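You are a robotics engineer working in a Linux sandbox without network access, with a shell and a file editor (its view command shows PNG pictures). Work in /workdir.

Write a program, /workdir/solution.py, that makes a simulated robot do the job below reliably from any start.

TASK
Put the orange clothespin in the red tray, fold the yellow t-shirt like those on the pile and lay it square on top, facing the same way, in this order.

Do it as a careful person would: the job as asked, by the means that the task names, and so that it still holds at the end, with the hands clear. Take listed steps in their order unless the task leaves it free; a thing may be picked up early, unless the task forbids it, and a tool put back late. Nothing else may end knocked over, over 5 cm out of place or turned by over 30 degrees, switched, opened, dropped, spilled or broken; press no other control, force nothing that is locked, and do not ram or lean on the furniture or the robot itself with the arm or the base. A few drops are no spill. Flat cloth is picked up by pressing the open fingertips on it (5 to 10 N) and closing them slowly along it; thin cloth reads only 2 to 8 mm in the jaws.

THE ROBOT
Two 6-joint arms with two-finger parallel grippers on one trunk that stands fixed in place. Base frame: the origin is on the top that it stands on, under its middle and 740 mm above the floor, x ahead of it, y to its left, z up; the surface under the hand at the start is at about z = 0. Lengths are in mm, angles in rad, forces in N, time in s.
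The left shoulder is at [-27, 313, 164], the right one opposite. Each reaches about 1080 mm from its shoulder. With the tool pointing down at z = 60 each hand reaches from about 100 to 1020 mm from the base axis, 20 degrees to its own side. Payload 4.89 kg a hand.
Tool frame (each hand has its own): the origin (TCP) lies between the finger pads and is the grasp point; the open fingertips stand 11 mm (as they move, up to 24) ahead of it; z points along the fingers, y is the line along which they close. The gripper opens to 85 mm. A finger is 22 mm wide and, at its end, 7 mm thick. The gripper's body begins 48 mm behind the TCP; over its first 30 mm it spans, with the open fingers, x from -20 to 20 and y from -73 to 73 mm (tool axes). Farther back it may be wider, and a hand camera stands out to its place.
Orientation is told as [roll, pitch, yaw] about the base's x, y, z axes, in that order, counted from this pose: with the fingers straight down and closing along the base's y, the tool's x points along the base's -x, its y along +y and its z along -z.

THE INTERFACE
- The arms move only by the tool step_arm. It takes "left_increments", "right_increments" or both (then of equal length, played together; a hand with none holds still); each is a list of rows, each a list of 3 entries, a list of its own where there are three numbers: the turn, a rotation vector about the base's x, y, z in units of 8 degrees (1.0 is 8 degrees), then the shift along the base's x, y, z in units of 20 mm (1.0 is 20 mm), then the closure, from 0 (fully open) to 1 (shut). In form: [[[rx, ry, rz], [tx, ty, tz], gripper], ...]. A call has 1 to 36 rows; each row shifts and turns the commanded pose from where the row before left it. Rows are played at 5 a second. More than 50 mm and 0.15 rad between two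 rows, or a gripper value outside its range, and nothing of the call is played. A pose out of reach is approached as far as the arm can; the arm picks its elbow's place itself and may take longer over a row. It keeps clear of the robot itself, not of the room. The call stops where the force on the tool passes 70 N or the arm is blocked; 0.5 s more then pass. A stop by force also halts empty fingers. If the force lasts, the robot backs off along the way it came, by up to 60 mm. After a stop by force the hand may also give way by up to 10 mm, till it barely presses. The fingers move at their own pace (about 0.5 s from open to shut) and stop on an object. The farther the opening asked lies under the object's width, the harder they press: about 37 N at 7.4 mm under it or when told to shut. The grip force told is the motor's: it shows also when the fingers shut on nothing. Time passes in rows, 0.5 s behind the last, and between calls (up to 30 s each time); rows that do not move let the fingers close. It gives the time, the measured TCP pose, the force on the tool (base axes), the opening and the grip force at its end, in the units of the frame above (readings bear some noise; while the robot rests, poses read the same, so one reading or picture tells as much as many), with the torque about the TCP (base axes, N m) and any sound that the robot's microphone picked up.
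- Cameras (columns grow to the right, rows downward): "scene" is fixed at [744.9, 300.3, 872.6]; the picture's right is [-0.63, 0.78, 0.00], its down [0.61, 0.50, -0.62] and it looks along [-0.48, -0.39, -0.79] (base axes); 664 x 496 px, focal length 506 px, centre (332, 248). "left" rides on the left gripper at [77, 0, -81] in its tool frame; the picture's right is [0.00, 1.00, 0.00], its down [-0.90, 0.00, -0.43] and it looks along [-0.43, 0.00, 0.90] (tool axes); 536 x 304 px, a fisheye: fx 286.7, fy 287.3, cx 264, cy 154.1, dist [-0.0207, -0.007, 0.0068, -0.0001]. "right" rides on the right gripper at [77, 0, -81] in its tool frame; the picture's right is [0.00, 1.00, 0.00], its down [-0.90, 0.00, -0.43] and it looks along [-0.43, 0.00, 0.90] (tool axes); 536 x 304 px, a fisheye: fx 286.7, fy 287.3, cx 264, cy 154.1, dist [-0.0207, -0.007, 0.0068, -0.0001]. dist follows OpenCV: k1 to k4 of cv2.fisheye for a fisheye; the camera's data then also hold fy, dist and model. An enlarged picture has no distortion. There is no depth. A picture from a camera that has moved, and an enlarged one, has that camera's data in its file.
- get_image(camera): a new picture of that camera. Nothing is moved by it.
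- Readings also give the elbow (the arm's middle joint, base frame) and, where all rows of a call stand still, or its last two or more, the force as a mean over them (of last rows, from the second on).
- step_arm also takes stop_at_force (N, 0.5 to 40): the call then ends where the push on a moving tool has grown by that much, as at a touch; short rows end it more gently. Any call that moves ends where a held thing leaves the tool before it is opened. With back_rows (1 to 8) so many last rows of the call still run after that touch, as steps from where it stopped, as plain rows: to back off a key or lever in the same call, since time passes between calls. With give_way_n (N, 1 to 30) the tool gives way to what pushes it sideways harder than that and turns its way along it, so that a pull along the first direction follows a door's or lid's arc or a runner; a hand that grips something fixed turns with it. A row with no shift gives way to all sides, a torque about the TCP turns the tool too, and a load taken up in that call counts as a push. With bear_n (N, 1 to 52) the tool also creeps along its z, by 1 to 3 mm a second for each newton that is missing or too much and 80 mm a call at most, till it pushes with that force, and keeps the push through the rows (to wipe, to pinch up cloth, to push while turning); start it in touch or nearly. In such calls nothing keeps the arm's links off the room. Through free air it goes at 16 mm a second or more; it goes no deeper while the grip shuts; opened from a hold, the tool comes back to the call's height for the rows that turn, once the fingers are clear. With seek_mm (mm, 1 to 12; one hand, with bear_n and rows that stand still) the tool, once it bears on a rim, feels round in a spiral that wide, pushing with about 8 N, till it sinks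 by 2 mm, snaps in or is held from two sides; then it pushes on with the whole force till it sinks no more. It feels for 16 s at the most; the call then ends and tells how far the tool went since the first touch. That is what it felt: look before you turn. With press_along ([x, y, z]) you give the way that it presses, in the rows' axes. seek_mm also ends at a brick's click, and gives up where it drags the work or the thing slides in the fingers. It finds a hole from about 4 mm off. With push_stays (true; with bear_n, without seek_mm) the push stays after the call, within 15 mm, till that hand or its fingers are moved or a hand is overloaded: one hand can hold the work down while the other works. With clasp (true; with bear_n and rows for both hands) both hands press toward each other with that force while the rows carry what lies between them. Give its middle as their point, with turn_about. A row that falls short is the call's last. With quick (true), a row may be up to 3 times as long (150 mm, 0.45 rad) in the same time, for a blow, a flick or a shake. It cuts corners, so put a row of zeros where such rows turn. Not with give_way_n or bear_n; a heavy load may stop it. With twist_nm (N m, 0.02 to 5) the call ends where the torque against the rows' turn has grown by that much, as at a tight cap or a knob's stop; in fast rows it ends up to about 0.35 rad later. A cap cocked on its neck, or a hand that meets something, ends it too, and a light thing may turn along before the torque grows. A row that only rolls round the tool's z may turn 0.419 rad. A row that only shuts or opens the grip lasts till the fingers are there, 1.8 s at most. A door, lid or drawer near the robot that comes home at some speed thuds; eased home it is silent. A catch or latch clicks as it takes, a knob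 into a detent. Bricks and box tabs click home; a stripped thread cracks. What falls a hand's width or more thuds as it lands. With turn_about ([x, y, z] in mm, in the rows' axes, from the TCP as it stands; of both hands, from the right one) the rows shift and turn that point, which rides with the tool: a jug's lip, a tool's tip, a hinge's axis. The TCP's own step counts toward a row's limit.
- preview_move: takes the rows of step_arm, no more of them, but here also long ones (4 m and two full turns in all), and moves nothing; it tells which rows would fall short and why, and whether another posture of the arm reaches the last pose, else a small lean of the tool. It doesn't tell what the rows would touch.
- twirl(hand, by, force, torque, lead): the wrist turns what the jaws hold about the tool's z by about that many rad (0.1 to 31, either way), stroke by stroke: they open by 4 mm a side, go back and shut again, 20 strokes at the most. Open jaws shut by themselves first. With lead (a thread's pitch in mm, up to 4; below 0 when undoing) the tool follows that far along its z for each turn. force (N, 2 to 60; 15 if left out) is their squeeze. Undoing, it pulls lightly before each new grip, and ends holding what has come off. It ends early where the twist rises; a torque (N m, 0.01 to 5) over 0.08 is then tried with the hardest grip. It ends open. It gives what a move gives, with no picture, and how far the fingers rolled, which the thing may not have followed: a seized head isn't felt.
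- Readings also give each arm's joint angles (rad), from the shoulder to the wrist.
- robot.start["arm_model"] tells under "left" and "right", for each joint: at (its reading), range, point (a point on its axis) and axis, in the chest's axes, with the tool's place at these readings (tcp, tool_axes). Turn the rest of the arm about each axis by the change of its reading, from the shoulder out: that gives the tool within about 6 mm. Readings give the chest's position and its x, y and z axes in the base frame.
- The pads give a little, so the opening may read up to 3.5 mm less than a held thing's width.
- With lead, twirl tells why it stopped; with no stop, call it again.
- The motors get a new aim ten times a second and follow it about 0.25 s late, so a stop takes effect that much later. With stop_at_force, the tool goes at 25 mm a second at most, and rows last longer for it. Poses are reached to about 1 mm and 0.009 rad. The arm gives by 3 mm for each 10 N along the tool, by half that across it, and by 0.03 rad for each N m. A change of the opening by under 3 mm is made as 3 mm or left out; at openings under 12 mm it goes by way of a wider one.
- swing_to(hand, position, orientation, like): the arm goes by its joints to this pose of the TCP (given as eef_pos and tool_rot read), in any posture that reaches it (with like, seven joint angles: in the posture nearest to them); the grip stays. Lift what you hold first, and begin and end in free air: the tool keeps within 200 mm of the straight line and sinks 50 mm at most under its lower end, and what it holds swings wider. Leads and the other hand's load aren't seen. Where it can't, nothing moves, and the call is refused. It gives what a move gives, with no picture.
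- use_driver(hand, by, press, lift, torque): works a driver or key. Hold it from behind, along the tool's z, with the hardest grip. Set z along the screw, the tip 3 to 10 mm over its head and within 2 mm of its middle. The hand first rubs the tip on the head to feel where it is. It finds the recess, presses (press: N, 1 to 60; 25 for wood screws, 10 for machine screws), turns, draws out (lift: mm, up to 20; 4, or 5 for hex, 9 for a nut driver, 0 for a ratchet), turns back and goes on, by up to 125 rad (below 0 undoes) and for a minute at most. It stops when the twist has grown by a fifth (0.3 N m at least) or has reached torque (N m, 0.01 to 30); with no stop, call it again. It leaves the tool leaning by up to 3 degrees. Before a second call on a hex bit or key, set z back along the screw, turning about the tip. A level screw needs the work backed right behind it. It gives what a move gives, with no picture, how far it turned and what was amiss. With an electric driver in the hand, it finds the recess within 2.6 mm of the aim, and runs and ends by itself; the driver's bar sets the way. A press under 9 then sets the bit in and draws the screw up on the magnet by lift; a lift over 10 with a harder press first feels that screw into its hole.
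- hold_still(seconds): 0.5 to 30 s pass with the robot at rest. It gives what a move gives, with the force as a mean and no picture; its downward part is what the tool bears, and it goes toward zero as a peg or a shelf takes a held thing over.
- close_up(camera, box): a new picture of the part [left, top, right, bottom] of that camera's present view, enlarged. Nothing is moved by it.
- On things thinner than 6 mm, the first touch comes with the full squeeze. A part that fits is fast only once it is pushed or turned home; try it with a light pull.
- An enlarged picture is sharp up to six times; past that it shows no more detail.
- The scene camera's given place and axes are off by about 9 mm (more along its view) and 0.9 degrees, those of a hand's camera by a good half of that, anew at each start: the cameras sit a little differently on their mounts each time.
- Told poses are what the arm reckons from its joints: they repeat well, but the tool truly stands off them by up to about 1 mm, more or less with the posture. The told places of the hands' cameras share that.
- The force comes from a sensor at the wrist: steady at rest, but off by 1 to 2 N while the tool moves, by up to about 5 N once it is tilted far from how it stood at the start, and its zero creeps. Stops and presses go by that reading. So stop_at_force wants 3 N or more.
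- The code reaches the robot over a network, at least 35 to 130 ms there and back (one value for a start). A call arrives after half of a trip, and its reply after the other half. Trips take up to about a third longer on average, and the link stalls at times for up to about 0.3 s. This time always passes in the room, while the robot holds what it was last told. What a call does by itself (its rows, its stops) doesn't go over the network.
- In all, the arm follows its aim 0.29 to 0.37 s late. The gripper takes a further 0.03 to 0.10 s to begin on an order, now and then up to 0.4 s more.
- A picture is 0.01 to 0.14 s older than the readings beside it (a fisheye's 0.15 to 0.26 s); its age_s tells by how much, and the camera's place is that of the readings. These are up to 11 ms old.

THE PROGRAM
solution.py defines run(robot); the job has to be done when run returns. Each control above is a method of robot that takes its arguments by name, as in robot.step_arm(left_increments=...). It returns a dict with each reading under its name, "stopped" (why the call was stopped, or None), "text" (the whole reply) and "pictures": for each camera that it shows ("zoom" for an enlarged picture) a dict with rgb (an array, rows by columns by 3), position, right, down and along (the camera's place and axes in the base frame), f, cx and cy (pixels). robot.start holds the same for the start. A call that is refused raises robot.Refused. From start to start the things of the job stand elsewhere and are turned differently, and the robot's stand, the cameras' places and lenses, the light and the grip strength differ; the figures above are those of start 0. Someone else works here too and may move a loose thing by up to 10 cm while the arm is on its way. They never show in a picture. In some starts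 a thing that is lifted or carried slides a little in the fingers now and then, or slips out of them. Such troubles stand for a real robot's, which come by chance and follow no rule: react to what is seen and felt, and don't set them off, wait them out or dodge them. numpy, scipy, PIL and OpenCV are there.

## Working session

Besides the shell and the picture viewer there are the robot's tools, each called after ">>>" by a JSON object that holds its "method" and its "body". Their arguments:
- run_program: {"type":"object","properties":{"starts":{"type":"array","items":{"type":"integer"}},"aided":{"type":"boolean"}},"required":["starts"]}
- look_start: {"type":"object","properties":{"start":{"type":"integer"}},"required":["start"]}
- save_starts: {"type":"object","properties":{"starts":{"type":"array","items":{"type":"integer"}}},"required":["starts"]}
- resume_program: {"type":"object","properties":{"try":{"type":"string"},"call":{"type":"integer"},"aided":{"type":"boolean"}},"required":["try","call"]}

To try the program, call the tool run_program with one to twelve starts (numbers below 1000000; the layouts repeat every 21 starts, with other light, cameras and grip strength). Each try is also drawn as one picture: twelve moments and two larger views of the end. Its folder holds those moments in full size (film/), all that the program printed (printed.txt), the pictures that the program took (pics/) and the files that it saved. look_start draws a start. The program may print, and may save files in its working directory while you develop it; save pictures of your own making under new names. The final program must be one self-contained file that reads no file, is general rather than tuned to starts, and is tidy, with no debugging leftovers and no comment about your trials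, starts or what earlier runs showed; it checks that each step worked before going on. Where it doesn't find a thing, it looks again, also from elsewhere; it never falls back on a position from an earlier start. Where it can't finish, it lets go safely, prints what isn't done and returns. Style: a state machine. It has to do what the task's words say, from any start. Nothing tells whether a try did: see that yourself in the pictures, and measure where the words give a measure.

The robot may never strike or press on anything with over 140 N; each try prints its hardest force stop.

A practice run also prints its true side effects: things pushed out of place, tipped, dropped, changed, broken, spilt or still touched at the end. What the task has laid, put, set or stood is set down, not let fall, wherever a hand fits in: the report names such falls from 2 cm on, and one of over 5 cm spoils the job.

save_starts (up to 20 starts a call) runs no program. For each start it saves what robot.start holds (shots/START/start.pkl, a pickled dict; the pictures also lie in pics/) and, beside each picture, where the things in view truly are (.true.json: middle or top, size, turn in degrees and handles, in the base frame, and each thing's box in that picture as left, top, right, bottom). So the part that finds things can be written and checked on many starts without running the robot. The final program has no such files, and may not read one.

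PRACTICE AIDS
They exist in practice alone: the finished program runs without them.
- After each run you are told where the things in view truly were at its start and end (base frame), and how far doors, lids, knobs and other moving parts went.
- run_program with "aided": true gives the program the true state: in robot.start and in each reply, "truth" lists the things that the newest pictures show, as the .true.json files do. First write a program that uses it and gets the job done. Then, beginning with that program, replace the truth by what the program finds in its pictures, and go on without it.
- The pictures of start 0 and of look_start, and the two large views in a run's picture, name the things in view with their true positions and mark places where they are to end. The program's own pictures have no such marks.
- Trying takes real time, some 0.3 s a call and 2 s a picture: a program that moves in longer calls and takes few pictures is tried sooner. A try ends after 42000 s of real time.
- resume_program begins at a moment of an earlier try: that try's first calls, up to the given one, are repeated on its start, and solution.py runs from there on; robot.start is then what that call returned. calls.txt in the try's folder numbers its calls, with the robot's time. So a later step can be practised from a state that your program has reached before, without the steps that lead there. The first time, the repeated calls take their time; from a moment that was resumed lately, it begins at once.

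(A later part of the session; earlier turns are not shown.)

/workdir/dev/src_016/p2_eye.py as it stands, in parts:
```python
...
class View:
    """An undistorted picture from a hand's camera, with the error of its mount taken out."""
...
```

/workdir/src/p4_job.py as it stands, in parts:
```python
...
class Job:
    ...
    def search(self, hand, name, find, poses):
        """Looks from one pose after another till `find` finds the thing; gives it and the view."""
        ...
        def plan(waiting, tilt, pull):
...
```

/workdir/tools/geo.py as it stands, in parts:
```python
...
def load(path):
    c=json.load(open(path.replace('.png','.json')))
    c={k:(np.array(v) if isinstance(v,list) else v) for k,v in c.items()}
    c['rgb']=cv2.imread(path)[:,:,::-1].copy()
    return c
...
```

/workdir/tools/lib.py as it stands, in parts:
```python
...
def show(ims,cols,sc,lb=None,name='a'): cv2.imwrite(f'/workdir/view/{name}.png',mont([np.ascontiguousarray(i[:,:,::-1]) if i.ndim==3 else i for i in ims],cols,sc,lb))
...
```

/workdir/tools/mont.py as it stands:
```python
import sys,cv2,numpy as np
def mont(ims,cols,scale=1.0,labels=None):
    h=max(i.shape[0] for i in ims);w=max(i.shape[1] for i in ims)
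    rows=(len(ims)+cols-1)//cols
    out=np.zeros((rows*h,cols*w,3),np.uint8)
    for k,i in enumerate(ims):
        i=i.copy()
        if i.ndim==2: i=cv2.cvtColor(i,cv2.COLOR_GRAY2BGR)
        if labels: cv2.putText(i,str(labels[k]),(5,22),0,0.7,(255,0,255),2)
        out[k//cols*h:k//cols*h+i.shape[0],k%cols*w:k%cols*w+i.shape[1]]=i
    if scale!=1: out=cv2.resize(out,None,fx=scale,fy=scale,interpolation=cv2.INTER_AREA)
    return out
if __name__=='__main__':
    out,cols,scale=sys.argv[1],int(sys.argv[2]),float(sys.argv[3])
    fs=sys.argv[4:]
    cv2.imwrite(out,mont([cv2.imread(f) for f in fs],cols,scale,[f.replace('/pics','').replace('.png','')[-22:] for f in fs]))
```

```bash
cd /workdir; cat src/p3_find.py
```

```text
# ---------------------------------------------------------------- finding things

def find_table_edge(view):
    """The x of the table's far edge, or of the end of the view if the table fills it."""
    plan = view.plan(0, step=2.0)
    middle = plan.grid.shape[1] // 2
    band = slice(middle - 55, middle + 55)
    light = np.log(cv2.GaussianBlur(plan.rgb.astype(np.float32), (0, 0), 1.0) + 4)[:, band]
    change = np.percentile(np.abs(light[4:] - light[:-4]).max(axis=2), 20, axis=1)
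    xs = plan.grid[2:-2, 0, 0]
    return xs[(change > 0.06) & (xs > 560)].min(initial=xs[-1]) + 4


def find_tray(view):
    for outline in view.plan(TRAY_RIM).patches("red", 3000):
        tray = box_around(outline)
        if 70 < tray.width <= tray.length < 135:
            return tray
    return None


def find_pin(view, level=20.0):
    """The clothespin: a clearly orange part, with the glossy or half hidden parts in line with it."""
    plan = view.plan(level, step=0.6)
    pieces = plan.patches("pale orange", 25)
    for core in plan.patches("orange", 120):
        line = box_around(core)
        outline = np.vstack([core] + [piece for piece in pieces if (np.abs(line.local(piece)) < (75, 18)).all()])
        pin = box_around(outline)
        if 55 < pin.length < 95 and pin.width < 32:
            shape = cv2.moments(hull(outline))
            pin.u = direction(math.atan2(2 * shape["mu11"], shape["mu20"] - shape["mu02"]) / 2)
            return pin
    return None


def pin_lies_in(view, tray):
    pin = find_pin(view)
    return pin is not None and min(depth_in(tray.corners(), pin.at(u)) for u in (-30, 30)) > 2


def find_board(view):
    """The outline of as much of the board as is in view."""
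    patches = view.plan(BOARD_TOP).patches("wood", 600)
    return hull(np.vstack(patches)) if patches else None


def find_pile(view, level):
    """The top shirt of the pile, with u towards its collar: the end that is cut back at the shoulders."""
    for outline in view.plan(level).patches("blue", 25000):
        pile = box_around(outline)
        if area(outline) > 0.88 * pile.length * pile.width and pile.length < 1.4 * pile.width:
            cut = [-depth_in(outline, corner) for corner in pile.corners()]
            pile.u = pile.u * np.sign(sum(cut[:2]) - sum(cut[2:]))
            return pile
    return None


def level_of(views, colour, around):
    """The height at which the grain of a surface of this colour agrees between the views."""
    def grain(view, z):
        plan = view.plan(z, around, 130, 1.3)
        light = np.log(plan.rgb.sum(axis=2, dtype=np.float32) + 10)
        fine = cv2.GaussianBlur(light, (0, 0), 1.0) - cv2.GaussianBlur(light, (0, 0), 2.5)
        fine *= cv2.erode(plan.mask(colour), np.ones((7, 7)))
        return fine / (np.linalg.norm(fine) + 1e-9)

    return max(np.arange(15.0, 110.0, 2.0), key=lambda z: np.linalg.norm(sum(grain(view, z) for view in views)))


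def find_shirt(view, table_edge, level=4.0):
    """The outline of the yellow shirt, if all of it is in view."""
    plan = view.plan(level)
    in_view = hull(plan.grid[::4, ::4][plan.seen[::4, ::4]])
    for outline in plan.patches("yellow", 12000):
        if outline[:, 0].mean() < table_edge and all(depth_in(in_view, p) > 3 for p in hull(outline)):
            return outline
    return None


def drift(view, outline, spot, level):
    """By how much the cloth's edge near the spot lies off the outline, and how well it then fits."""
    reach, search = 45, 20
    seen = np.where(view.plan(level, spot, reach + search).mask("yellow"), 1, -1).astype(np.float32)
    expected = np.full((2 * reach, 2 * reach), -1, np.float32)
    cv2.fillPoly(expected, [np.int32(np.round(outline - spot + reach)[:, ::-1])], 1)
    fit = cv2.matchTemplate(seen, expected, cv2.TM_CCORR) / expected.size
    shifts = np.moveaxis(np.indices(fit.shape), 0, 2) - search
    best = np.unravel_index(np.argmax(fit - 0.002 * np.linalg.norm(shifts, axis=2)), fit.shape)
    return shifts[best].astype(float), float(fit[best])


# ---------------------------------------------------------------- reading the shirt's outline

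def tab_towards(outline, way):
    """The end of the outline in this direction: how square it is (0 to 1), its width and its middle."""
    local = Frame(np.zeros(2), way).local(outline)
    depth = local[:, 0].max() - local[:, 0]
    end, neck = local[depth < 3.5, 1], local[depth < 12, 1]
    unbroken = min(1.0, 3 * len(np.unique(np.round(end / 3))) / (np.ptp(end) + 3))
    return unbroken * np.ptp(end) / np.ptp(neck), np.ptp(end), outline[depth < 3.5].mean(axis=0)


def find_cuffs(outline):
    """Where to take the heap, left and right. One cuff shows as the widest square tab, the other
    as the squarest end opposite it; with no such tab, the outermost ends have to do."""
    tabs = [(way, *tab_towards(outline, way)) for way in map(direction, np.radians(np.arange(0, 360, 2)))]
    cuffs = [tab for tab in tabs if tab[1] > 0.85 and 35 < tab[2] < 70]
    across, depths = LEFTWARD, (14, 14)
    if cuffs:
        way, _, _, middle = max(cuffs, key=lambda tab: tab[2])
        opposite = max((tab for tab in tabs if tab[0] @ way < -0.7), key=lambda tab: tab[1])
        across, depths = unit(middle - opposite[3]), (18, 8)
    spots = []
    for way, depth in zip((across, -across), depths):
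        reach = outline @ way
        tip = outline[reach > reach.max() - 12].mean(axis=0)
        spots.append(tip + (reach.max() - depth - tip @ way) * way)
    return dict(zip(HANDS, sorted(spots, key=lambda spot: -spot[1])))


def find_hem(outline, way):
    """The left and right corners of the hem, if it lies straight and open at this end of the shirt."""
    corners = sorted((farthest(outline, way + side * perp(way)) for side in (1, -1)), key=lambda p: -p[1])
    outward = perp(unit(corners[0] - corners[1]))
    hem = Frame(np.mean(corners, axis=0), outward * np.sign(outward @ way))
    half = distance(*corners) / 2
    local = hem.local(outline)
    edge = local[(np.abs(local[:, 1]) < half - 15) & (local[:, 0] > -60), 0]
    if not 135 < half < 180 or len(edge) == 0 or np.abs(edge).max() > 30:
        return None
    return dict(zip(HANDS, corners))


def edges_at(local, u):
    """The outline's least and greatest v at this u."""
    v = local[np.abs(local[:, 0] - u) < 11, 1]
    return v.min(), v.max()


def flat_axes(outline, way):
    """Axes from the collar's end to the hem and the length between them, if the body lies flat."""
    hem = find_hem(outline, way)
    if hem is None:
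        return None
    middle = (hem["left"] + hem["right"]) / 2
    frame = Frame(middle, way)
    for _ in range(3):
        local = frame.local(outline)
        top = local[:, 0].min()
        origin = frame.at(top, np.mean(edges_at(local, top)))
        frame = Frame(origin, unit(middle - origin))
    length, local = distance(frame.origin, middle), frame.local(outline)
    edges = np.array([edges_at(local, u) for u in np.linspace(0.5, 0.9, 6) * length])
    collar = np.ptp(edges_at(local, 0))
    return (frame, length) if 400 < length < 470 and np.abs(np.abs(edges) - 160).max() < 32 and collar < 170 else None


def lies_face_up(view, frame):
    """Whether the deep neckline of the shirt's front shows."""
    plan = view.plan(4, frame.at(45), 80, 0.5)
    local = frame.local(plan.grid)
    light = np.log(plan.rgb.sum(axis=2, dtype=np.float32) + 10)
    seams = cv2.GaussianBlur(light, (0, 0), 7) - cv2.GaussianBlur(light, (0, 0), 1.5)
    middle = np.abs(local[..., 1]) < 16
    return max(seams[middle & (np.abs(local[..., 0] - u) < 1)].mean() for u in range(42, 76)) > 0.028


def folded_box(outline, way):
    """The rectangle of a folded shirt, set by the middle of its sides and ends rather than by bulges."""
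    frame = box_around(outline, way)
    stations = np.linspace(-0.3, 0.3, 7) * frame.length
    local = frame.local(outline)
    edges = np.array([edges_at(local, u) for u in stations])
    slope, offset = np.polyfit(stations, edges.mean(axis=1), 1)
    frame = Frame(frame.at(0, offset), unit(frame.u + slope * frame.v))
    ends = frame.local(outline)[:, 0]
    return Box(frame.at((ends.min() + ends.max()) / 2), frame.u, np.ptp(ends), float(np.mean(edges[:, 1] - edges[:, 0])))


def place_to_fold(table_edge, clutter):
    """Axes for the flat shirt where it has the most room and both hands reach all of it."""
    def room(frame):
        shirt = hull([frame.at(u, side * v) for u, v in ((-30, 235), (170, 235), (445, 165)) for side in (1, -1)])
        return min(table_edge - 20 - shirt[:, 0].max(),
                   min(-depth_in(shirt, p) for p in clutter) - 25,
                   (frame.origin - SHOULDER["right"]) @ frame.u - 280,
                   770 - distance(frame.at(430, -150), SHOULDER["right"]),
                   790 - distance(frame.at(415, -150), SHOULDER["left"]),
                   690 - distance(frame.at(-105, 150), SHOULDER["left"]))

    return max((Frame(np.array([x, y], float), direction(math.radians(degrees)))
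                for x in range(240, 440, 10) for y in range(-320, -100, 10) for degrees in range(40, 72, 4)), key=room)
```

```bash
cd /workdir; head -c 29000 src/p4_job.py
```

```text
# ---------------------------------------------------------------- the job

OUTLOOKS = {
    "left": [view_pose(spot, 520) for spot in ((280, 220), (450, 150), (450, 380), (330, 20))],
    "right": [view_pose(spot, 560) for spot in ((520, -420), (500, -150), (330, -450), (450, 0))],
}
CALIBRATION_VIEWS = ((450, 0.0, 0.0), (340, 1.45, 0.44), (320, -0.25, 0.1), (340, -1.6, 0.44))
PILE_APPROACH = view_pose((230, 200), 470, -2.3)
PILE_VIEWS = [view_pose(spot, 470, -math.pi) for spot in ((60, 200), (0, 170), (150, 170))]
REST = {"left": pose((480, 380), 300, 0, width=85), "right": pose((500, -430), 330, 0, width=85)}
LEFT_LEANS = ((-0.45, -0.3), (-0.55, -0.3), (-0.5, -0.4))
RIGHT_LEANS = ((0.25, 0), (0.45, 0), (0.62, 0), (0.5, 0.15), (0.68, 0.28))
TOLERANCE = 25.0
STEPS = ("put the clothespin in the tray", "fold the t-shirt", "lay it square on the pile")


class Job:
    """The state machine. Each state looks, checks what the last one left, acts and names the next."""

    def __init__(self, robot):
        self.arms = Arms(robot)
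        self.mount = both(lambda *_: np.zeros(6))
        self.grey = both(lambda *_: np.zeros(2))
        self.done = [False] * len(STEPS)
        self.table_edge = self.board = self.tray = self.pile = self.pile_level = None
        self.pin = self.pin_hang = None
        self.shirt_at = self.hem_way = self.body = self.length = None

    def run(self):
        state, visits = "look_around", Counter()
        while state != "end" and visits[state] < 7 and sum(visits.values()) < 40:
            visits[state] += 1
            try:
                state = getattr(self, state)()
            except (Setback, self.arms.robot.Refused) as trouble:
                print(f"{state}: {trouble}")
                log("SETBACK", state, trouble)
                self.let_go()
                state = "check_pin" if state == "place_pin" else state
        self.let_go()
        left = [step for step, done in zip(STEPS, self.done) if not done]
        print("Not done: " + ", ".join(left) if left else "Done.")

    # ------------------------------------------------------------ shared moves

    def view(self, hand):
        return View(self.arms.picture(hand), self.mount[hand], self.grey[hand])

    def raised(self, height):
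        """Both hands where they are, but no lower than this."""
        return both(lambda hand, _: moved(self.arms.at[hand], z=max(0.0, height - self.arms.at[hand][2])))

    def search(self, hand, name, find, poses):
        """Looks from one pose after another till `find` finds the thing; gives it and the view."""
        for p in poses:
            with suppress(Setback):
                self.arms.travel({hand: [p]})
            view = self.view(hand)
            thing = find(view)
            if thing is not None:
                return thing, view
        raise Setback(f"the {name} is not in sight")

    def survey(self, height, yaw, level=4.0, tilt=0.12):
        """The shirt's outline from above, with the left hand out of the way."""
        overhead = view_pose(self.shirt_at, height, yaw, tilt)
        with suppress(Setback):
            self.arms.travel(in_turn(self.raised(140), {"left": REST["left"], "right": overhead}))
        outline, view = self.search("right", "t-shirt", lambda view: find_shirt(view, self.table_edge, level),
                                    [overhead] + OUTLOOKS["right"])
        self.shirt_at = box_around(outline).origin
        return outline, view

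    def pinch(self, grips, outline, level=4.0, follow=True):
        """Pinches the cloth along these paths, after a close look at each spot."""
        arms = self.arms
        arms.travel({hand: [backed(path[0], 110)] for hand, path in grips.items()})
        aimed = {}
        for hand, path in grips.items():
            shift, fit = drift(self.view(hand), outline, path[0][:2], level)
            log("drift", hand, I(path[0][:2]), shift, round(fit, 2))
            if fit < 0.6 or np.abs(shift).max() > 18:
                raise Setback("the t-shirt is not where it was")
            aimed[hand] = [moved(p, shift * follow) for p in path]
        count = max(map(len, aimed.values())) + 1
        arms.move({hand: [moved(path[0], z=z) for z in (42, 14, 5, 0)] + (path + [path[-1]] * count)[:count]
                   for hand, path in aimed.items()}, 42)
        self.check_hold(grips)

    def check_hold(self, hands):
        log("hold", [(h, self.arms.opening(h), I(self.arms.readings[h + "_wrist_force"]), (self.arms.measured(h, self.arms.at[h][6]) - self.arms.at[h])[:6].round(2).tolist()) for h in hands])
        for hand in hands:
            if self.arms.opening(hand) < 0.8:
                raise Setback(f"the {hand} hand holds no cloth")

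    def release(self, hands, away, width=28):
        """Opens the jaws and draws them off the cloth's edge along `away`."""
        steps = ((0.25, 2, width - 2), (0.28, 3, width), (0.8, 18, width), (1.1, 50, width))
        self.arms.move({hand: [moved(self.arms.at[hand], share * away, z, opening) for share, z, opening in steps]
                        for hand in hands}, 40)

    def let_go(self):
        """Sets down whatever the hands hold, opens them and lifts them clear."""
        arms = self.arms
        with suppress(Setback, arms.robot.Refused):
            shut = [hand for hand in HANDS if arms.at[hand][6] < 5]
            if shut:
                arms.play({hand: [moved(arms.at[hand], z=min(0.0, 70 - arms.at[hand][2]))] for hand in shut}, 40, 0.145)
                for hand in shut:
                    if arms.opening(hand) > 0.8 and arms.at[hand][2] > 12:
                        arms.touch(hand, arms.at[hand][2] - 10)
                arms.move({hand: [moved(arms.at[hand], z=2, width=30), moved(arms.at[hand], z=4, width=32)]
                           for hand in shut})
            arms.travel(in_turn(self.raised(150)))

    # ------------------------------------------------------------ getting to know the table

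    def look_around(self):
        arms = self.arms
        arms.travel(both(lambda hand, _: [moved(arms.at[hand], z=60), OUTLOOKS[hand][0]]))
        first = both(lambda hand, _: arms.picture(hand))
        self.grey = both(lambda hand, _: table_tint([first[hand]]))
        self.table_edge = find_table_edge(View(first["right"]))
        self.tray, _ = self.search("left", "tray", find_tray, OUTLOOKS["left"])
        heap, _ = self.search("right", "t-shirt", lambda view: find_shirt(view, self.table_edge), OUTLOOKS["right"])
        self.shirt_at = box_around(heap).origin
        spots = both(lambda hand, _: np.maximum({"left": self.tray.origin, "right": self.shirt_at}[hand], (290, -600)))
        pictures = both(lambda *_: [])
        for station in CALIBRATION_VIEWS:
            with suppress(Setback):
                arms.travel(both(lambda hand, _: [view_pose(spots[hand], *station)]))
            for hand in HANDS:
                pictures[hand].append(arms.picture(hand))
        for hand in HANDS:
            self.grey[hand] = table_tint(pictures[hand])
            self.mount[hand], support = calibrate(pictures[hand], spots[hand])
            log("mount", hand, self.mount[hand].round(4).tolist(), support, self.grey[hand].round(2))
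            if support < 40:
                raise Setback(f"the {hand} camera's views do not agree")
        self.table_edge = find_table_edge(View(first["right"], self.mount["right"]))
        rough, view = self.look_at_pile(50)
        views = [view] + [View(p, self.mount["left"], self.grey["left"]) for p in pictures["left"]]
        self.pile_level = level_of(views, "blue", rough.origin)
        self.pile = find_pile(view, self.pile_level) or rough
        log("edge", self.table_edge, "pile", self.pile_level, I(self.pile.origin), round(math.degrees(angle(self.pile.u)), 1), I([self.pile.length, self.pile.width]))
        return "pick_pin"

    def look_at_pile(self, level):
        self.arms.travel(in_turn(self.raised(260), {"left": PILE_APPROACH, "right": REST["right"]}))
        found = self.search("left", "pile", lambda view: find_pile(view, level), PILE_VIEWS)
        self.arms.travel({"left": [PILE_APPROACH]})
        return found

    # ------------------------------------------------------------ the clothespin

    def look_at_tray(self):
        overhead = view_pose(np.maximum(self.tray.origin, (280, -100)), 420)
        self.tray, view = self.search("left", "tray", find_tray, [overhead] + OUTLOOKS["left"])
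        board = find_board(view)
        self.board = self.pile.corners() if board is None else board
        return view

    def over_board(self, points):
        return any(depth_in(self.board, point) > -2 for point in points)

    def pin_grip(self, pin):
        """Poses that come down astride the pin, leaning off the arm's base so that reach is to spare."""
        outward = unit(pin.origin - SHOULDER["left"])
        along, across = (way * np.sign(outward @ way) for way in (pin.u, pin.v))
        yaw = yaw_closing("left", pin.origin, pin.v)
        other = yaw - math.copysign(math.pi, yaw - heading("left", pin.origin))
        leans = sorted(itertools.product((0, 0.25, 0.42, 0.58), (0, 0.14, 0.28)), key=lambda lean: lean[0] + 2 * lean[1])
        grips = [resting(pose(pin.origin, 0, y, a * along + b * across, 30), 2) for a, b in leans for y in (yaw, other)]
        choices = ({"left": [backed(grip, 170), backed(grip, 85), grip, moved(grip, -9 * outward, -5)]} for grip in grips)
        return self.arms.first_in_reach(choices)["left"][:3]

    def pick_pin(self):
        arms = self.arms
        pin = find_pin(self.look_at_tray()) or self.search("left", "clothespin", find_pin, OUTLOOKS["left"])[0]
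        for attempt in range(4):
            high, hover, grip = self.pin_grip(pin)
            arms.travel({"left": [hover] if attempt else [high, hover]})
            ground = [BOARD_TOP * self.over_board([pin.at(u)]) for u in (-30, 0, 30)]
            aim, pin = pin, find_pin(self.view("left"), np.mean(ground) + PIN_HEIGHT - 3)
            if pin is None:
                raise Setback("the clothespin is not where it was")
            log("pin", I(pin.origin), round(math.degrees(angle(pin.u))), I([pin.length, pin.width]), "lean", grip[3:6].round(2), ground)
            if distance(pin.origin, aim.origin) < 7 and abs(pin.u @ aim.v) < 0.1:
                break
        fingers = {side: [pin.at(u, side * v) for u in (-11, 11) for v in (7, 22)] for side in (1, -1)}
        on_board = [side for side in (1, -1) if self.over_board(fingers[side])]
        grip = resting(moved(grip, pin.origin - grip[:2]), BOARD_TOP + 1.5 if on_board else 2.0)
        arms.move({"left": [moved(grip, z=55), moved(grip, z=30)]}, 30)
        if arms.touch("left", 30):
            arms.move({"left": [moved(arms.at["left"], z=2)]})
            if arms.at["left"][2] > grip[2] + 12:
                raise Setback("the fingers met something above the clothespin")
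        down = arms.at["left"]
        arms.move({"left": [moved(down, width=w) for w in (20, 10, 0, 0)]})
        log("gripped", arms.opening("left"), I(arms.at["left"][:3]), on_board, I(arms.readings["left_wrist_force"]))
        if len(on_board) == 1 and all(depth_in(self.board, pin.at(u)) < 2 for u in (-33, 0, 33)):
            arms.move({"left": [moved(down, -25 * on_board[0] * pin.v, 1, 0)]}, 20)
            self.open_and_rise()
            return "pick_pin"
        self.pin, self.pin_hang = pin, down[2] - ground[1]
        arms.move({"left": [moved(down, z=TRAY_RIM + 18 - ground[1], width=0)]}, 20)
        if arms.opening("left") < 5:
            raise Setback("the clothespin is not in the hand")
        return "place_pin"

    def open_and_rise(self):
        down = self.arms.at["left"]
        self.arms.move({"left": [moved(down, width=w) for w in (20, 26, 26)] + [moved(down, z=70, width=26)]}, 25)

    def bring_over_tray(self):
        """Brings the held pin over the middle of the tray, along one of its diagonals."""
        held, pin, tray = self.arms.at["left"], self.pin, self.tray

        def spun(turn):
            spot = tray.origin - turned(pin.origin - held[:2], turn)
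            return pose(spot, held[2], held[3] + turn, turned(held[4:6], turn))

        turns = [wrap(angle(a * tray.u + b * tray.v) - angle(pin.u)) for a in (1, -1) for b in (0.85, -0.85)]
        choices = ({"left": [p, moved(p, z=-45)]} for p in map(spun, sorted(turns, key=abs)))
        goal = self.arms.first_in_reach(choices)["left"][0]
        self.arms.move({"left": [goal] * 3}, 30)
        self.pin = Frame(tray.origin, turned(pin.u, goal[3] - held[3]))
        return goal

    def place_pin(self):
        arms = self.arms
        above = self.bring_over_tray()
        view = self.view("left")
        if arms.opening("left") < 5:
            raise Setback("the clothespin slipped out")
        pin, tray = find_pin(view, above[2] + 10), find_tray(view)
        log("over tray", I(above[:3]), pin and (I(pin.origin), I([pin.length, pin.width])), tray and (I(tray.origin), I([tray.length, tray.width])), I(self.tray.origin), arms.opening("left"))
        if pin is not None:
            self.pin.origin = pin.origin
        if tray is None:
            ahead = direction(above[3])
            higher = [pose(above[:2] + 40 * ahead, 200, above[3], 0.3 * ahead)]
            tray, _ = self.search("left", "tray", find_tray, higher + [moved(p, width=0) for p in OUTLOOKS["left"]])
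            arms.move({"left": [moved(above, z=60), above]})
        self.tray = tray
        if distance(self.pin.origin, tray.origin) > 7:
            return "place_pin"
        floor = TRAY_FLOOR + BOARD_TOP * self.over_board(tray.corners())
        seat = floor + self.pin_hang + 2
        if arms.touch("left", above[2] - seat) and arms.at["left"][2] > seat + 15:
            print("place_pin: the clothespin met the rim")
            arms.move({"left": [above]}, 20)
            return "place_pin"
        log("set down", I(arms.at["left"][:3]), round(seat), I(arms.readings["left_wrist_force"]), arms.opening("left"))
        self.open_and_rise()
        return "check_pin"

    def check_pin(self):
        self.done[0] = pin_lies_in(self.look_at_tray(), self.tray)
        return "spread" if self.done[0] else "pick_pin"

    # ------------------------------------------------------------ laying the shirt out

    def clutter(self):
        return hull(np.vstack([self.board, self.tray.corners(), self.pile.corners()]))

    def take_cuffs(self, outline):
        """The left hand goes first; close to its base, the right arm makes room meanwhile."""
        arms, cuffs = self.arms, find_cuffs(outline)
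        across = unit(cuffs["left"] - cuffs["right"])
        grips = {hand: [resting(pose(cuffs[hand], 0, angle(across) - math.pi, lean * across, width), -1.5)
                        for width in (62, 47, 31, 16, 0)] for hand, lean in (("left", 0.35), ("right", -0.2))}
        hover = both(lambda hand, _: backed(grips[hand][0], 110))

        def plan(waiting, tilt, pull):
            holding = moved(grips["left"][-1], pull * direction(0.4), 12)
            holding[4] += tilt
            overhead = moved(hover["right"], z=waiting[2] - hover["right"][2])
            lift = (0.35 * (480 - cuffs["left"][0]), 0)
            return {"left": [pose((420, 100), 300, -1.2, width=62), moved(hover["left"], (60, 120), 80), hover["left"],
                             grips["left"][0], holding, holding, holding, moved(holding, lift, 48)],
                    "right": [waiting] * 5 + [overhead, grips["right"][0], moved(grips["right"][-1], lift, 60)]}

        parked = pose((540, -220), 400, 0, width=62)
        choices = [(hover["right"], 0, 0)] + [(parked, 0.45, pull) for pull in (0, 35, 70, 105, 140)]
        paths = arms.first_in_reach(plan(*choice) for choice in choices)
        log("cuffs", I(list(cuffs.values())), "holding", paths["left"][4].round(2), I(paths["right"][0][:3]))
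        arms.travel({hand: path[:3] for hand, path in paths.items()})
        self.pinch({"left": grips["left"]}, outline, 12, follow=False)
        arms.move({hand: path[4:6] for hand, path in paths.items()})
        self.pinch({"right": grips["right"]}, outline, 12, follow=False)
        arms.move({hand: path[-1:] for hand, path in paths.items()})

    def spread(self):
        """Hangs the shirt up by its cuffs and draws it over the table, so that the hem lies open."""
        arms = self.arms
        self.take_cuffs(self.survey(450, 0, 8, 0)[0])
        far = min(670, self.table_edge - 38)
        near = max(290, far - 345)
        middle = min(-200, self.clutter()[:, 1].min() - 240)

        def stretched(x, z, half):
            return both(lambda _, side: pose((x, middle + side * half), z, -math.pi / 2, (0, side * 0.45)))

        arms.move(in_turn(stretched(480, 400, 150), stretched(440, 400, 200)))
        self.check_hold(HANDS)
        arms.move(in_turn(stretched(near + 55, 390, 228), stretched(near, 310, 228), stretched(far, 15, 228)))
        arms.move(both(lambda hand, side: [moved(arms.at[hand], width=45), moved(arms.at[hand], z=1, width=45),
                                           moved(arms.at[hand], (0, side * 30), 50, 45)]))
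        self.shirt_at, self.hem_way = np.array([far - 140, middle]), -AHEAD
        return "lay_flat"

    def lay_flat(self):
        """Hangs the shirt up by its hem and draws it out flat, its front to the table."""
        arms = self.arms
        outline, _ = self.survey(560, max(0.0, angle(self.hem_way * np.sign(self.hem_way[0]))))
        hem = find_hem(outline, self.hem_way)
        if hem is None:
            print("lay_flat: the hem does not lie open")
            return "spread"
        across = unit(hem["left"] - hem["right"])
        forward = -perp(across)
        outward = forward * np.sign(forward @ self.hem_way)
        self.pinch(both(lambda hand, side: pinch_path(hem[hand] - 23 * outward - side * 12 * across, outward, 38,
                                                      angle(across) - math.pi, 1.0)), outline)
        held = Frame((arms.at["left"][:2] + arms.at["right"][:2]) / 2, forward)
        half = distance(arms.at["left"], arms.at["right"]) / 2 + 2
        place = place_to_fold(self.table_edge, self.clutter())
        log("place", I(place.origin), round(math.degrees(angle(place.u))), "hem", I(list(hem.values())))

        def stretched(frame, u, z, lean):
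            return both(lambda _, side: pose(frame.at(u, side * half), z, angle(frame.u) - math.pi / 2, lean * frame.u))

        hanging = Frame(np.array([330.0, min(-165.0, held.origin[1])]), forward)
        arms.move(in_turn(stretched(held, 0, 80, 0), stretched(hanging, 0, 465, 0.2)), 40)
        self.check_hold(HANDS)
        arms.move(in_turn(stretched(place, -105, 465, 0.5)), 25)
        arms.move(in_turn(stretched(place, -70, 415, 0.5), stretched(place, 383, 35, 0.2), stretched(place, 408, 13, 0.1)), 40)
        self.release(HANDS, 20 * place.u, 30)
        self.shirt_at, self.hem_way = place.at(215), place.u
        return "check_flat"

    def check_flat(self):
        outline, view = self.survey(580, angle(self.hem_way))
        found = flat_axes(outline, self.hem_way)
        if found is None or lies_face_up(view, found[0]):
            print("check_flat: the t-shirt does not lie flat on its front")
            return "lay_flat"
        self.body, self.length = found
        log("flat", I(self.body.origin), round(math.degrees(angle(self.body.u))), round(self.length))
        return "fold_side"

    # ------------------------------------------------------------ folding

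    def fold_side(self):
        """Folds in whatever lies beyond the pile's width, one side at a time."""
        arms, body, crease = self.arms, self.body, self.pile.width / 2 + 2
        outline, _ = self.survey(560, angle(body.u))
        if min(depth_in(outline, body.at(u, v)) for u in (45, self.length - 35) for v in (-55, 55)) < 0:
            print("fold_side: the t-shirt no longer lies as it was laid")
            return "check_flat"
        for side in (1, -1):
            out = side * body.v
            local = body.local(outline) * (1, side)
            corner = farthest(local, np.array([0.6, 1]))
            sleeve = np.array([100, edges_at(local, 100)[1]])
            flaps = {"left": (corner - (20, 0), 30, 1.0), "right": (sleeve, 38, 2.0)}
            grips = {}
            for hand, ((u, reach), depth, thickness) in flaps.items():
                if reach > crease + 28:
                    depth = min(depth, reach - crease - 10)
                    inner = body.at(u, side * (reach - depth))
                    grips[hand] = pinch_path(inner, out, depth + 13, yaw_closing(hand, inner, out), thickness)
            log("side", side, I(corner), I(sleeve), list(grips))
            if grips:
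                break
        else:
            return "fold_in_half"
        self.pinch(grips, outline)

        def arc(start):
            radius = (start[:2] - body.origin) @ out - crease - 3
            return [pose(start[:2] - radius * (1 - math.cos(math.pi * t)) * out,
                         3 + 0.88 * radius * math.sin(math.pi * t) + 9 * t, start[3], (1 - t) * start[4:6] - 0.3 * t * out)
                    for t in np.linspace(0, 1, 11)[1:]]

        arms.move({hand: arc(arms.at[hand]) for hand in grips})
        log("folded", [arms.opening(h) for h in grips])
        self.release(grips, -35 * out)
        return "fold_side"

    def pinch_end(self, shirt, outline, depth, thickness, roll=0.0):
        """Pinches both corners of the folded shirt's far end."""
        local = shirt.local(outline)
        sides = edges_at(local, shirt.length / 2 - 35)

        def grip(_, side):
            v = sides[side > 0] - side * 22
            end = local[np.abs(local[:, 1] - v) < 11, 0].max()
            return pinch_path(shirt.at(end - depth, v), shirt.u, depth + 15, angle(shirt.u) - side * math.pi / 2,
                              thickness, side * roll * shirt.v)

        self.pinch(both(grip), outline, 2 * thickness)

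    def fold_in_half(self):
        arms = self.arms
        outline, _ = self.survey(520, angle(self.body.u), 6)
        strip = folded_box(outline, self.body.u)
        log("strip", I(self.body.local(strip.origin)), I([strip.length, strip.width]))
        self.pinch_end(strip, outline, 24, 2.0, 0.12)
        hem_at = np.clip(2 * self.pile.length + 24 - strip.length, 15, 35)

        def arc(hand, side):
            start = arms.at[hand]
            radius = (strip.local(start[:2])[0] + strip.length / 2 - hem_at - 33) / 2
            return [pose(start[:2] - radius * (1 - math.cos(math.pi * t)) * strip.u,
                         5 + 0.85 * radius * math.sin(math.pi * t) + 18 * t, start[3],
                         (0.1 - 0.4 * t) * strip.u + 0.12 * side * strip.v)
                    for t in np.linspace(0, 1, 14)[1:]]

        arms.move(both(arc))
        log("halved", [arms.opening(h) for h in HANDS])
        self.release(HANDS, -24 * strip.u)
        self.shirt_at = strip.at(115 - strip.length / 2)
        return "carry"

    # ------------------------------------------------------------ onto the pile

    def carry(self):
        """Lifts the folded shirt by its fold and lays it on the pile, collar first, which turns it face up."""
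        self.pile, _ = self.look_at_pile(self.pile_level)
        arms, pile, top = self.arms, self.pile, self.pile_level
        outline, _ = self.survey(420, angle(self.body.u), 14)
        shirt = folded_box(outline, self.body.u)
        log("package", I([shirt.length, shirt.width]))
        if abs(shirt.length - pile.length) > 60:
            print("carry: the t-shirt is not folded in half")
            return "fold_in_half"
        self.done[1] = True
        self.pinch_end(shirt, outline, 40, 6.0)
        held = Frame((arms.at["left"][:2] + arms.at["right"][:2]) / 2, shirt.u)
        offsets = both(lambda hand, side: shirt.local(arms.at[hand][:2])[1] + side)
        held.origin = shirt.at(shirt.local(held.origin)[0])

        def holding(frame, u, z, leans=((0, 0), (0, 0))):
            return both(lambda hand, side: pose(frame.at(u, offsets[hand]), z, angle(frame.u) - side * math.pi / 2,
                                                np.array(leans[side < 0]) @ [frame.u, frame.v]))

        apart = ((0.0, 0.08), (0.0, -0.08))
        arms.move(in_turn(holding(held, -30, 90), holding(held, -110, 200, apart), holding(held, -120, 280, apart)), 45)
        self.check_hold(HANDS)
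        rear = 38 - shirt.length / 2
        way = ((rear + 280, 238), (rear + 224, 223), (rear + 209, 203), (rear + 29, 53), (rear, 34), (rear - 30, 62))
        choices = sorted(itertools.product(LEFT_LEANS, RIGHT_LEANS), key=lambda leans: np.abs(leans).sum(axis=0) @ (1, 3))
        paths = arms.first_in_reach(in_turn(*[holding(pile, u, top + z, leans) for u, z in way]) for leans in choices)
        log("leans", [pile.local(pile.origin + paths[h][0][4:6]).round(2) for h in HANDS])
        arms.move({hand: path[:2] for hand, path in paths.items()}, 40)
        self.check_hold(HANDS)
        arms.move({hand: path[2:5] for hand, path in paths.items()}, 25)
        log("placed", [arms.opening(h) for h in HANDS])
        self.release(HANDS, -24 * pile.u, 32)
        return "check_pile"

    def check_pile(self):
        """The left arm stays turned away from here on: facing ahead, its shoulder overhangs the pile."""
        arms, pile = self.arms, self.pile
        risen = self.raised(220)
        with suppress(Setback):
            arms.travel(in_turn(risen, {"left": risen["left"], "right": moved(risen["right"], (200, -120), 40)}))
        tray_views = [view_pose(self.tray.origin, 450, math.pi / 2, tilt) for tilt in (0.3, 0.1)]
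        self.tray, view = self.search("right", "tray", find_tray, tray_views)
        self.done[0] = pin_lies_in(view, self.tray)
        arms.travel({"right": [REST["right"]]})
        level = self.pile_level + 32
        outline, _ = self.search("left", "t-shirt", lambda view: find_shirt(view, self.table_edge, level), PILE_VIEWS)
        shirt = folded_box(outline, pile.u)
        log("on pile", I(pile.local(shirt.origin)), round(math.degrees(angle(shirt.u) - angle(pile.u)), 1), I([shirt.length, shirt.width]), I(pile.local(outline).min(0)), I(pile.local(outline).max(0)))
        self.done[1] = max(abs(shirt.length - pile.length), abs(shirt.width - pile.width)) < TOLERANCE
        self.done[2] = np.abs(pile.local(shirt.corners()) - pile.local(pile.corners())).max() < TOLERANCE
        return "end"


def run(robot):
    Job(robot).run()
```

```bash
cd /workdir; cat tools/lib.py; cat dev/dbg.py; cat dev/r8.py; ls runs | tail -40; ls tools dev
```

```text
import sys,glob,re,json,time,pickle;sys.path.insert(0,'/workdir/tools')
from geo import load;from mont import mont
for f in sorted(glob.glob('/workdir/src/p[0-3]*.py')): exec(compile(open(f).read(),f,'exec'))
def zooms(run,s): return [load(f) for f in sorted(glob.glob(f'/workdir/runs/{run}_start{s}/pics/*zoom.png'))]
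def truth(s):
    T={}
    for f in glob.glob(f'/workdir/shots/{s%21}/pics/*.true.json'):
        d=json.load(open(f))
        for t in (d if isinstance(d,list) else d.get('things',d.get('truth',[]))): T[t['name']]=t
    return T
def told(run,s,tag):
    l=[l for l in open(f'/workdir/runs/{run}_start{s}/log.txt') if f'] {tag} own' in l]
    return [(np.array(eval(re.search(r'own (\[\[.*?\]\])',k).group(1)),float),np.array(eval(re.search(r'neck (\[.*?\])',k).group(1)),float)) for k in l]
def show(ims,cols,sc,lb=None,name='a'): cv2.imwrite(f'/workdir/view/{name}.png',mont([np.ascontiguousarray(i[:,:,::-1]) if i.ndim==3 else i for i in ims],cols,sc,lb))
def axis_hit(p): return p['position'][:2]-p['along'][:2]*p['position'][2]/p['along'][2]
import time
T0 = time.time()
def log(*a):
    with open("log.txt", "a") as f: print(f"[{time.time()-T0:.0f}]", *a, file=f)
def I(a): return np.round(np.array(a, float)).astype(int).tolist()


def run(robot):
    job = Job(robot); arms = job.arms
    def rep(tag):
        log(tag, arms.readings["t"], [(arms.opening(h), arms.readings[h + "_finger_force"]) for h in HANDS], arms.readings["stopped"])
    def g(*ws):
        arms.readings.update(robot.step_arm(right_increments=[[[0, 0, 0], [0, 0, 0], 1 - w / 85] for w in ws])); rep(ws)
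    rep("start")
    g(0, 0)
    g(1.0); g(0)
    g(3.5); g(0)
    g(6.0); g(0)
    g(9.0, 0)
015_start9
016_start1
016_start10
016_start12
016_start15
016_start18
016_start19
016_start2
016_start20
016_start4
016_start6
016_start7
016_start8
017_start100
017_start101
017_start102
017_start103
017_start104
017_start105
017_start106
017_start107
017_start108
017_start109
017_start13
017_start6
018_start109
019_start100
019_start101
019_start102
019_start105
019_start108
019_start109
019_start110
019_start111
019_start114
019_start116
019_start118
019_start119
020_start105
021_start105
dev:
base.py
base2.py
dbg.py
e1.py
e2.py
e3.py
e4.py
e5.py
e6.py
mounts.pkl
r1.py
r2.py
r3.py
r4.py
r5.py
r6.py
r7.py
r8.py
src_016
stop_cuffs.py
t1.py

tools:
build.sh
crop.py
dry.py
ed.py
elbow.py
elbow2.py
elbow3.py
geo.py
kin.py
kstudy.py
last.py
lib.py
mont.py
stage.py
tops.py
```

```bash
cd /workdir; for s in 105 109 101 102 110; do echo == $s; grep -n -E "cuffs|hold|drift|SETBACK|LAG" runs/019_start$s/log.txt | head -14 | cut -c1-330; done
```

```text
== 105
10:[94] cuffs [[400, -380], [390, -578]] holding [ 4.0015e+02 -3.7953e+02  1.4270e+01 -1.6200e+00  2.0000e-02  3.5000e-01
12:[100] drift left [400, -380] [2. 4.] 0.92
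13:[271] hold [('left', 6.1, [1, 2, 5], [1.36, -0.62, 2.59, 0.0, -0.01, 0.0])]
14:[351] drift right [390, -578] [6. 2.] 0.94
15:[603] hold [('right', 4.4, [0, 1, 4], [0.54, 0.14, 1.87, -0.01, -0.01, 0.01])]
16:[731] LAG 0.9 stopped in row 12 (right hand): the held thing left the tool; the commanded pose is now the measured one {'left': ([0.0, 0.0, -0.0], [440, 0, 400]), 'right': ([1.0, 1.0, -0.0], [440, -400, 400])} 0.0, 1.0]]
18:[731] SETBACK spread a move was cut short (stopped in row 12 (right hand): the held thing left the tool; the commanded pose is now the measured one)
19:[1057] LAG 9.8 stopped in row 28 (left hand): the force on the tool changed by as much as was asked; the commanded pose now lies on the row's line, as far along as the tool got {'left': ([0.0, 1.0, 10.0], [440, 0, 10])} 0]]
21:[1180] cuffs [[411, 46], [412, -99]] holding [ 4.112e+02  4.613e+01  1.427e+01 -1.560e+00 -0.000e+00  3.500e-01
23:[1186] drift left [411, 46] [-19. -20.] 0.92
24:[1186] SETBACK spread the t-shirt is not where it was
25:[1194] cuffs [[413, 32], [419, -98]] holding [ 4.130e+02  3.204e+01  1.427e+01 -1.530e+00 -1.000e-02  3.500e-01
27:[1199] drift left [413, 32] [-20. -16.] 0.91
28:[1199] SETBACK spread the t-shirt is not where it was
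== 109
10:[101] cuffs [[285, -348], [326, -542]] holding [ 2.8451e+02 -3.4817e+02  1.4270e+01 -1.3600e+00  3.8000e-01  3.4000e-01
12:[107] drift left [285, -348] [1. 4.] 0.93
13:[258] hold [('left', 5.1, [1, 1, 6], [1.61, 0.09, 2.28, -0.0, -0.01, -0.0])]
14:[417] drift right [326, -542] [4. 2.] 0.93
15:[828] hold [('right', 3.7, [2, 0, 7], [0.82, -0.54, 1.49, -0.01, -0.0, 0.0])]
16:[973] LAG 0.8 stopped in row 12 (right hand): the held thing left the tool; the commanded pose is now the measured one {'left': ([-0.0, 1.0, -0.0], [440, 0, 400]), 'right': ([-0.0, 0.0, -0.0], [440, -400, 400])} 0]]
18:[973] SETBACK spread a move was cut short (stopped in row 12 (right hand): the held thing left the tool; the commanded pose is now the measured one)
19:[1281] LAG 12.1 stopped in row 28 (left hand): the force on the tool changed by as much as was asked; the commanded pose now lies on the row's line, as far along as the tool got {'left': ([0.0, 1.0, 12.0], [440, 1, 10])} 0.0, 1.0]]
21:[1376] cuffs [[470, 32], [433, -97]] holding [ 4.699e+02  3.167e+01  1.427e+01 -1.850e+00  1.000e-01  3.400e-01
23:[1382] drift left [470, 32] [-4. -1.] 0.97
24:[1472] hold [('left', 7.5, [2, 2, 7], [1.85, -1.26, 3.39, 0.0, -0.01, 0.0])]
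25:[1540] drift right [433, -97] [2. 1.] 0.98
26:[1752] hold [('right', 8.5, [-1, 0, 9], [-0.28, 0.87, 3.68, 0.0, 0.0, 0.0])]
27:[1827] LAG 2.2 stopped in row 11 (right hand): the held thing left the tool; the commanded pose is now the measured one {'left': ([1.0, -2.0, -0.0], [440, 0, 400]), 'right': ([1.0, 2.0, 0.0], [440, -400, 400])} 0]]
== 101
8:[81] cuffs [[427, -394], [533, -561]] holding [ 4.2736e+02 -3.9441e+02  1.4270e+01 -1.0000e+00 -1.9000e-01  3.0000e-01
10:[86] drift left [427, -394] [1. 4.] 0.94
11:[155] hold [('left', 3.8, [1, -2, 4], [0.76, 0.47, 2.23, 0.0, -0.0, 0.0])]
12:[222] drift right [533, -561] [4. 5.] 0.95
13:[608] hold [('right', 3.5, [-2, 1, 7], [-0.36, -0.42, 1.27, 0.0, -0.0, 0.01])]
14:[758] LAG 1.2 stopped in row 13 (right hand): the held thing left the tool; the commanded pose is now the measured one {'left': ([-0.0, -0.0, 0.0], [440, 0, 400]), 'right': ([-1.0, -0.0, 0.0], [440, -400, 400])} 0]]
16:[758] SETBACK spread a move was cut short (stopped in row 13 (right hand): the held thing left the tool; the commanded pose is now the measured one)
17:[1132] LAG 4.7 stopped in row 31 (left hand): the force on the tool changed by as much as was asked; the commanded pose now lies on the row's line, as far along as the tool got {'left': ([1.0, 1.0, 4.0], [440, 0, 10])} 0]]
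19:[1250] cuffs [[424, 43], [429, -126]] holding [ 4.2385e+02  4.3440e+01  1.4270e+01 -1.5400e+00 -1.0000e-02  3.5000e-01
21:[1256] drift left [424, 43] [ 19. -13.] 0.9
22:[1256] SETBACK spread the t-shirt is not where it was
23:[1264] cuffs [[430, 42], [430, -126]] holding [ 4.3035e+02  4.2040e+01  1.4270e+01 -1.5700e+00  0.0000e+00  3.5000e-01
25:[1270] drift left [430, 42] [ 6. -5.] 0.91
26:[1486] hold [('left', 3.8, [-1, -1, 6], [0.32, 0.36, 1.71, -0.0, -0.0, 0.0])]
== 102
8:[103] cuffs [[411, -366], [398, -563]] holding [ 4.1092e+02 -3.6587e+02  1.4270e+01 -1.6400e+00  2.0000e-02  3.5000e-01
10:[113] drift left [411, -366] [-2.  3.] 0.93
11:[295] hold [('left', 5.7, [1, -1, 5], [1.12, -0.21, 2.31, -0.01, 0.0, 0.0])]
12:[370] drift right [398, -563] [5. 0.] 0.94
13:[626] hold [('right', 3.0, [0, 1, 4], [0.24, -0.03, 1.77, 0.0, 0.0, 0.0])]
14:[758] hold [('left', 5.7, [0, 0, 0], [-0.05, -0.15, -0.36, -0.01, 0.0, 0.0]), ('right', 3.0, [0, 1, 0], [-0.24, 0.72, 0.38, -0.0, 0.0, 0.0])]
15:[931] drift left [415, -29] [-1.  2.] 0.99
16:[932] drift right [404, -323] [ 0. -1.] 0.99
17:[975] hold [('left', 2.3, [-2, 0, 8], [0.5, -0.83, 3.2, 0.0, 0.0, 0.0]), ('right', 2.7, [-4, 0, 14], [0.91, -0.16, 2.92, -0.0, -0.01, 0.0])]
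19:[1058] hold [('left', 2.3, [1, -1, 0], [-0.67, -0.08, -0.52, 0.0, 0.0, 0.01]), ('right', 2.7, [0, 0, 0], [-0.84, -0.17, -0.45, -0.0, -0.01, 0.0])]
22:[1246] drift left [466, 130] [0. 1.] 0.97
23:[1247] drift right [209, -69] [2. 2.] 0.99
24:[1293] hold [('left', 2.3, [-2, 2, 8], [0.26, -0.03, 3.1, 0.0, 0.0, 0.01]), ('right', 4.6, [-2, 1, 9], [0.58, 1.42, 2.38, 0.01, -0.0, 0.0])]
28:[1372] drift left [696, -55] [0. 1.] 0.99
== 110
8:[76] cuffs [[456, -386], [517, -576]] holding [ 4.5642e+02 -3.8642e+02  1.4270e+01 -1.2600e+00 -1.1000e-01  3.3000e-01
10:[81] drift left [456, -386] [0. 3.] 0.94
11:[209] hold [('left', 6.4, [1, 0, 2], [0.4, 0.14, 1.2, 0.01, -0.0, 0.0])]
12:[272] drift right [517, -576] [0. 1.] 0.97
13:[371] hold [('right', 3.6, [-2, 0, 7], [-0.54, 0.06, 1.46, -0.01, 0.0, 0.01])]
14:[497] hold [('left', 4.4, [1, 0, -1], [-0.11, 0.26, -0.11, 0.0, 0.0, 0.0]), ('right', 3.6, [0, 1, 0], [-1.34, 0.79, -0.38, -0.01, 0.01, 0.01])]
15:[642] drift left [410, -25] [1. 2.] 1.0
16:[643] drift right [403, -315] [-2.  0.] 0.99
17:[691] hold [('left', 3.2, [-2, -1, 5], [0.69, -0.62, 2.71, -0.0, -0.01, 0.0]), ('right', 3.6, [0, 0, 2], [0.76, 0.48, 3.41, -0.0, -0.01, 0.0])]
19:[771] hold [('left', 2.8, [-1, 0, 0], [-0.17, 0.36, 0.76, 0.0, -0.0, -0.0]), ('right', 3.6, [0, 0, -1], [0.06, 0.42, -0.73, 0.0, -0.0, -0.0])]
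22:[971] drift left [465, 133] [3. 0.] 0.99
23:[972] drift right [222, -87] [1. 3.] 0.98
24:[1024] hold [('left', 3.2, [-1, 1, 6], [0.2, 0.49, 2.89, 0.01, 0.0, 0.0]), ('right', 3.2, [0, 1, 5], [-0.32, 1.16, 2.18, 0.0, -0.0, -0.0])]
28:[1131] drift left [699, -44] [ 1. -1.] 0.99
```

```bash
cd /workdir; ls runs/019_start105/pics | head -40; sed -n 50,70p runs/019_start105/calls.txt | cut -c1-200; ls runs/019_start105/film; cat tools/last.py | head -30; cat tools/geo.py
```

```text
000_left.json
000_left.png
000_right.json
000_right.png
000_scene.json
000_scene.png
002_zoom.json
002_zoom.png
003_zoom.json
003_zoom.png
005_zoom.json
005_zoom.png
008_zoom.json
008_zoom.png
010_zoom.json
010_zoom.png
011_zoom.json
011_zoom.png
013_zoom.json
013_zoom.png
014_zoom.json
014_zoom.png
017_zoom.json
017_zoom.png
018_zoom.json
018_zoom.png
020_zoom.json
020_zoom.png
021_zoom.json
021_zoom.png
025_zoom.json
025_zoom.png
029_zoom.json
029_zoom.png
032_zoom.json
032_zoom.png
041_zoom.json
041_zoom.png
045_zoom.json
045_zoom.png
50 69.5 s step_arm
51 71.0 s step_arm
52 71.1 s close_up
53 71.3 s preview_move
54 74.9 s step_arm
55 76.3 s step_arm
56 76.4 s close_up
57 84.8 s step_arm
58 86.4 s step_arm
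59 87.9 s step_arm
60 87.9 s close_up
61 96.1 s step_arm
62 97.2 s step_arm
63 100.3 s step_arm
64 102.8 s step_arm
65 109.0 s step_arm
66 110.0 s step_arm
67 111.7 s step_arm
68 114.3 s step_arm
69 115.7 s step_arm
70 115.8 s close_up
00_0s.png
01_13s.png
02_37s.png
03_47s.png
04_58s.png
05_71s.png
06_96s.png
07_109s.png
08_123s.png
09_139s.png
10_166s.png
11_181s.png
"""last.py rundir out [scale] [cols] [n]: montage of the last n pictures of a run folder"""
import sys,glob,cv2
sys.path.insert(0,'/workdir/tools')
from mont import mont
d,out=sys.argv[1:3]; sc=float(sys.argv[3]) if len(sys.argv)>3 else .7; cols=int(sys.argv[4]) if len(sys.argv)>4 else 4; n=int(sys.argv[5]) if len(sys.argv)>5 else 8
fs=sorted(glob.glob(f'/workdir/runs/{d}/pics/*.png'))[-n:]
cv2.imwrite('/workdir/view/'+out+'.png',mont([cv2.imread(f) for f in fs],cols,sc,[f.split('/')[-1][:-4] for f in fs]))
import json,cv2,numpy as np
def load(path):
    c=json.load(open(path.replace('.png','.json')))
    c={k:(np.array(v) if isinstance(v,list) else v) for k,v in c.items()}
    c['rgb']=cv2.imread(path)[:,:,::-1].copy()
    return c
def project(c,P):
    d=np.asarray(P,float)-c['position']
    x,y,z=d@c['right'],d@c['down'],d@c['along']
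    if c.get('model')=='fisheye':
        r=np.hypot(x,y)+1e-9; t=np.arctan2(r,z); k=c['dist']
        td=t*(1+k[0]*t**2+k[1]*t**4+k[2]*t**6+k[3]*t**8)
        return np.stack([c['cx']+c['f']*td*x/r,c['cy']+c['fy']*td*y/r],-1)
    z=np.where(z>1,z,1e-3)
    return np.stack([c['cx']+c['f']*x/z,c['cy']+c['f']*y/z],-1)
def rect(c,x0=-150,x1=950,y0=-800,y1=750,s=2.0,z=0,grid=True):
    X,Y=np.meshgrid(np.arange(x0,x1,s),np.arange(y0,y1,s),indexing='ij')
    uv=project(c,np.stack([X,Y,np.full_like(X,z)],-1)).astype(np.float32)
    im=cv2.remap(c['rgb'],uv[...,0],uv[...,1],cv2.INTER_LINEAR)[:,:,::-1].copy()
    if grid:
        for x in range(-200,1100,100):
            if x0<=x<x1: cv2.putText(im,str(x),(0,int((x-x0)/s)),0,0.4,(255,0,255),1)
            for y in range(-900,900,100):
                cv2.drawMarker(im,(int((y-y0)/s),int((x-x0)/s)),(255,0,255),0,5)
        for y in range(-900,900,100): cv2.putText(im,str(y),(int((y-y0)/s),10),0,0.35,(255,0,255),1)
    return im
def ray(c,u,v):
    x=(u-c['cx'])/c['f'];y=(v-c['cy'])/c.get('fy',c['f'])
    if c.get('model')=='fisheye':
        td=np.hypot(x,y);t=td;k=c['dist']
        for _ in range(8): t=td/(1+k[0]*t**2+k[1]*t**4+k[2]*t**6+k[3]*t**8)
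        d=np.sin(t)*(x*c['right']+y*c['down'])/td+np.cos(t)*c['along']
    else: d=x*c['right']+y*c['down']+c['along']
    return d/np.linalg.norm(d)
def tri(obs):
    A=np.zeros((3,3));b=np.zeros(3)
    for c,u,v in obs:
        d=ray(c,u,v);M=np.eye(3)-np.outer(d,d);A+=M;b+=M@c['position']
    return np.linalg.solve(A,b)
```

```bash
cd /workdir; rm -f view/a.png view/b.png; cat > /tmp/v1.py <<'E'
exec(open('/workdir/tools/lib.py').read())
ims=[];lb=[]
for s in (105,109,101,102,110,108):
    fs=sorted(glob.glob(f'runs/019_start{s}/pics/*zoom.png'))
    log=open(f'runs/019_start{s}/log.txt').read()
    cl,cr=eval(re.search(r'cuffs (\[\[.*?\]\])',log).group(1))
    z=[load(f) for f in fs]
    # hover pictures: camera lower than 260
    hv=[k for k,p in enumerate(z) if p['position'][2]<260 and p['position'][1]<-150]
    a,b=z[hv[0]],z[hv[1]]; top=z[hv[0]-1]
    mid=(np.array(cl)+cr)/2
    pl=View(top).plan(8,mid,140,0.6)
    im=pl.rgb.copy()
    for c in (cl,cr):
        q=((np.array(c)-pl.grid[0,0])/0.6).astype(int); cv2.circle(im,(int(q[1]),int(q[0])),3,(255,0,0),-1)
    ims+= [cv2.resize(im,(467,467)),cv2.resize(a['rgb'],(467,467)),cv2.resize(b['rgb'],(467,467))];lb+=[f'{s}']*3
show(ims[:9],3,1,lb[:9],'a');show(ims[9:],3,1,lb[9:],'b')
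E
python3 /tmp/v1.py
```

```text
(no output)
```

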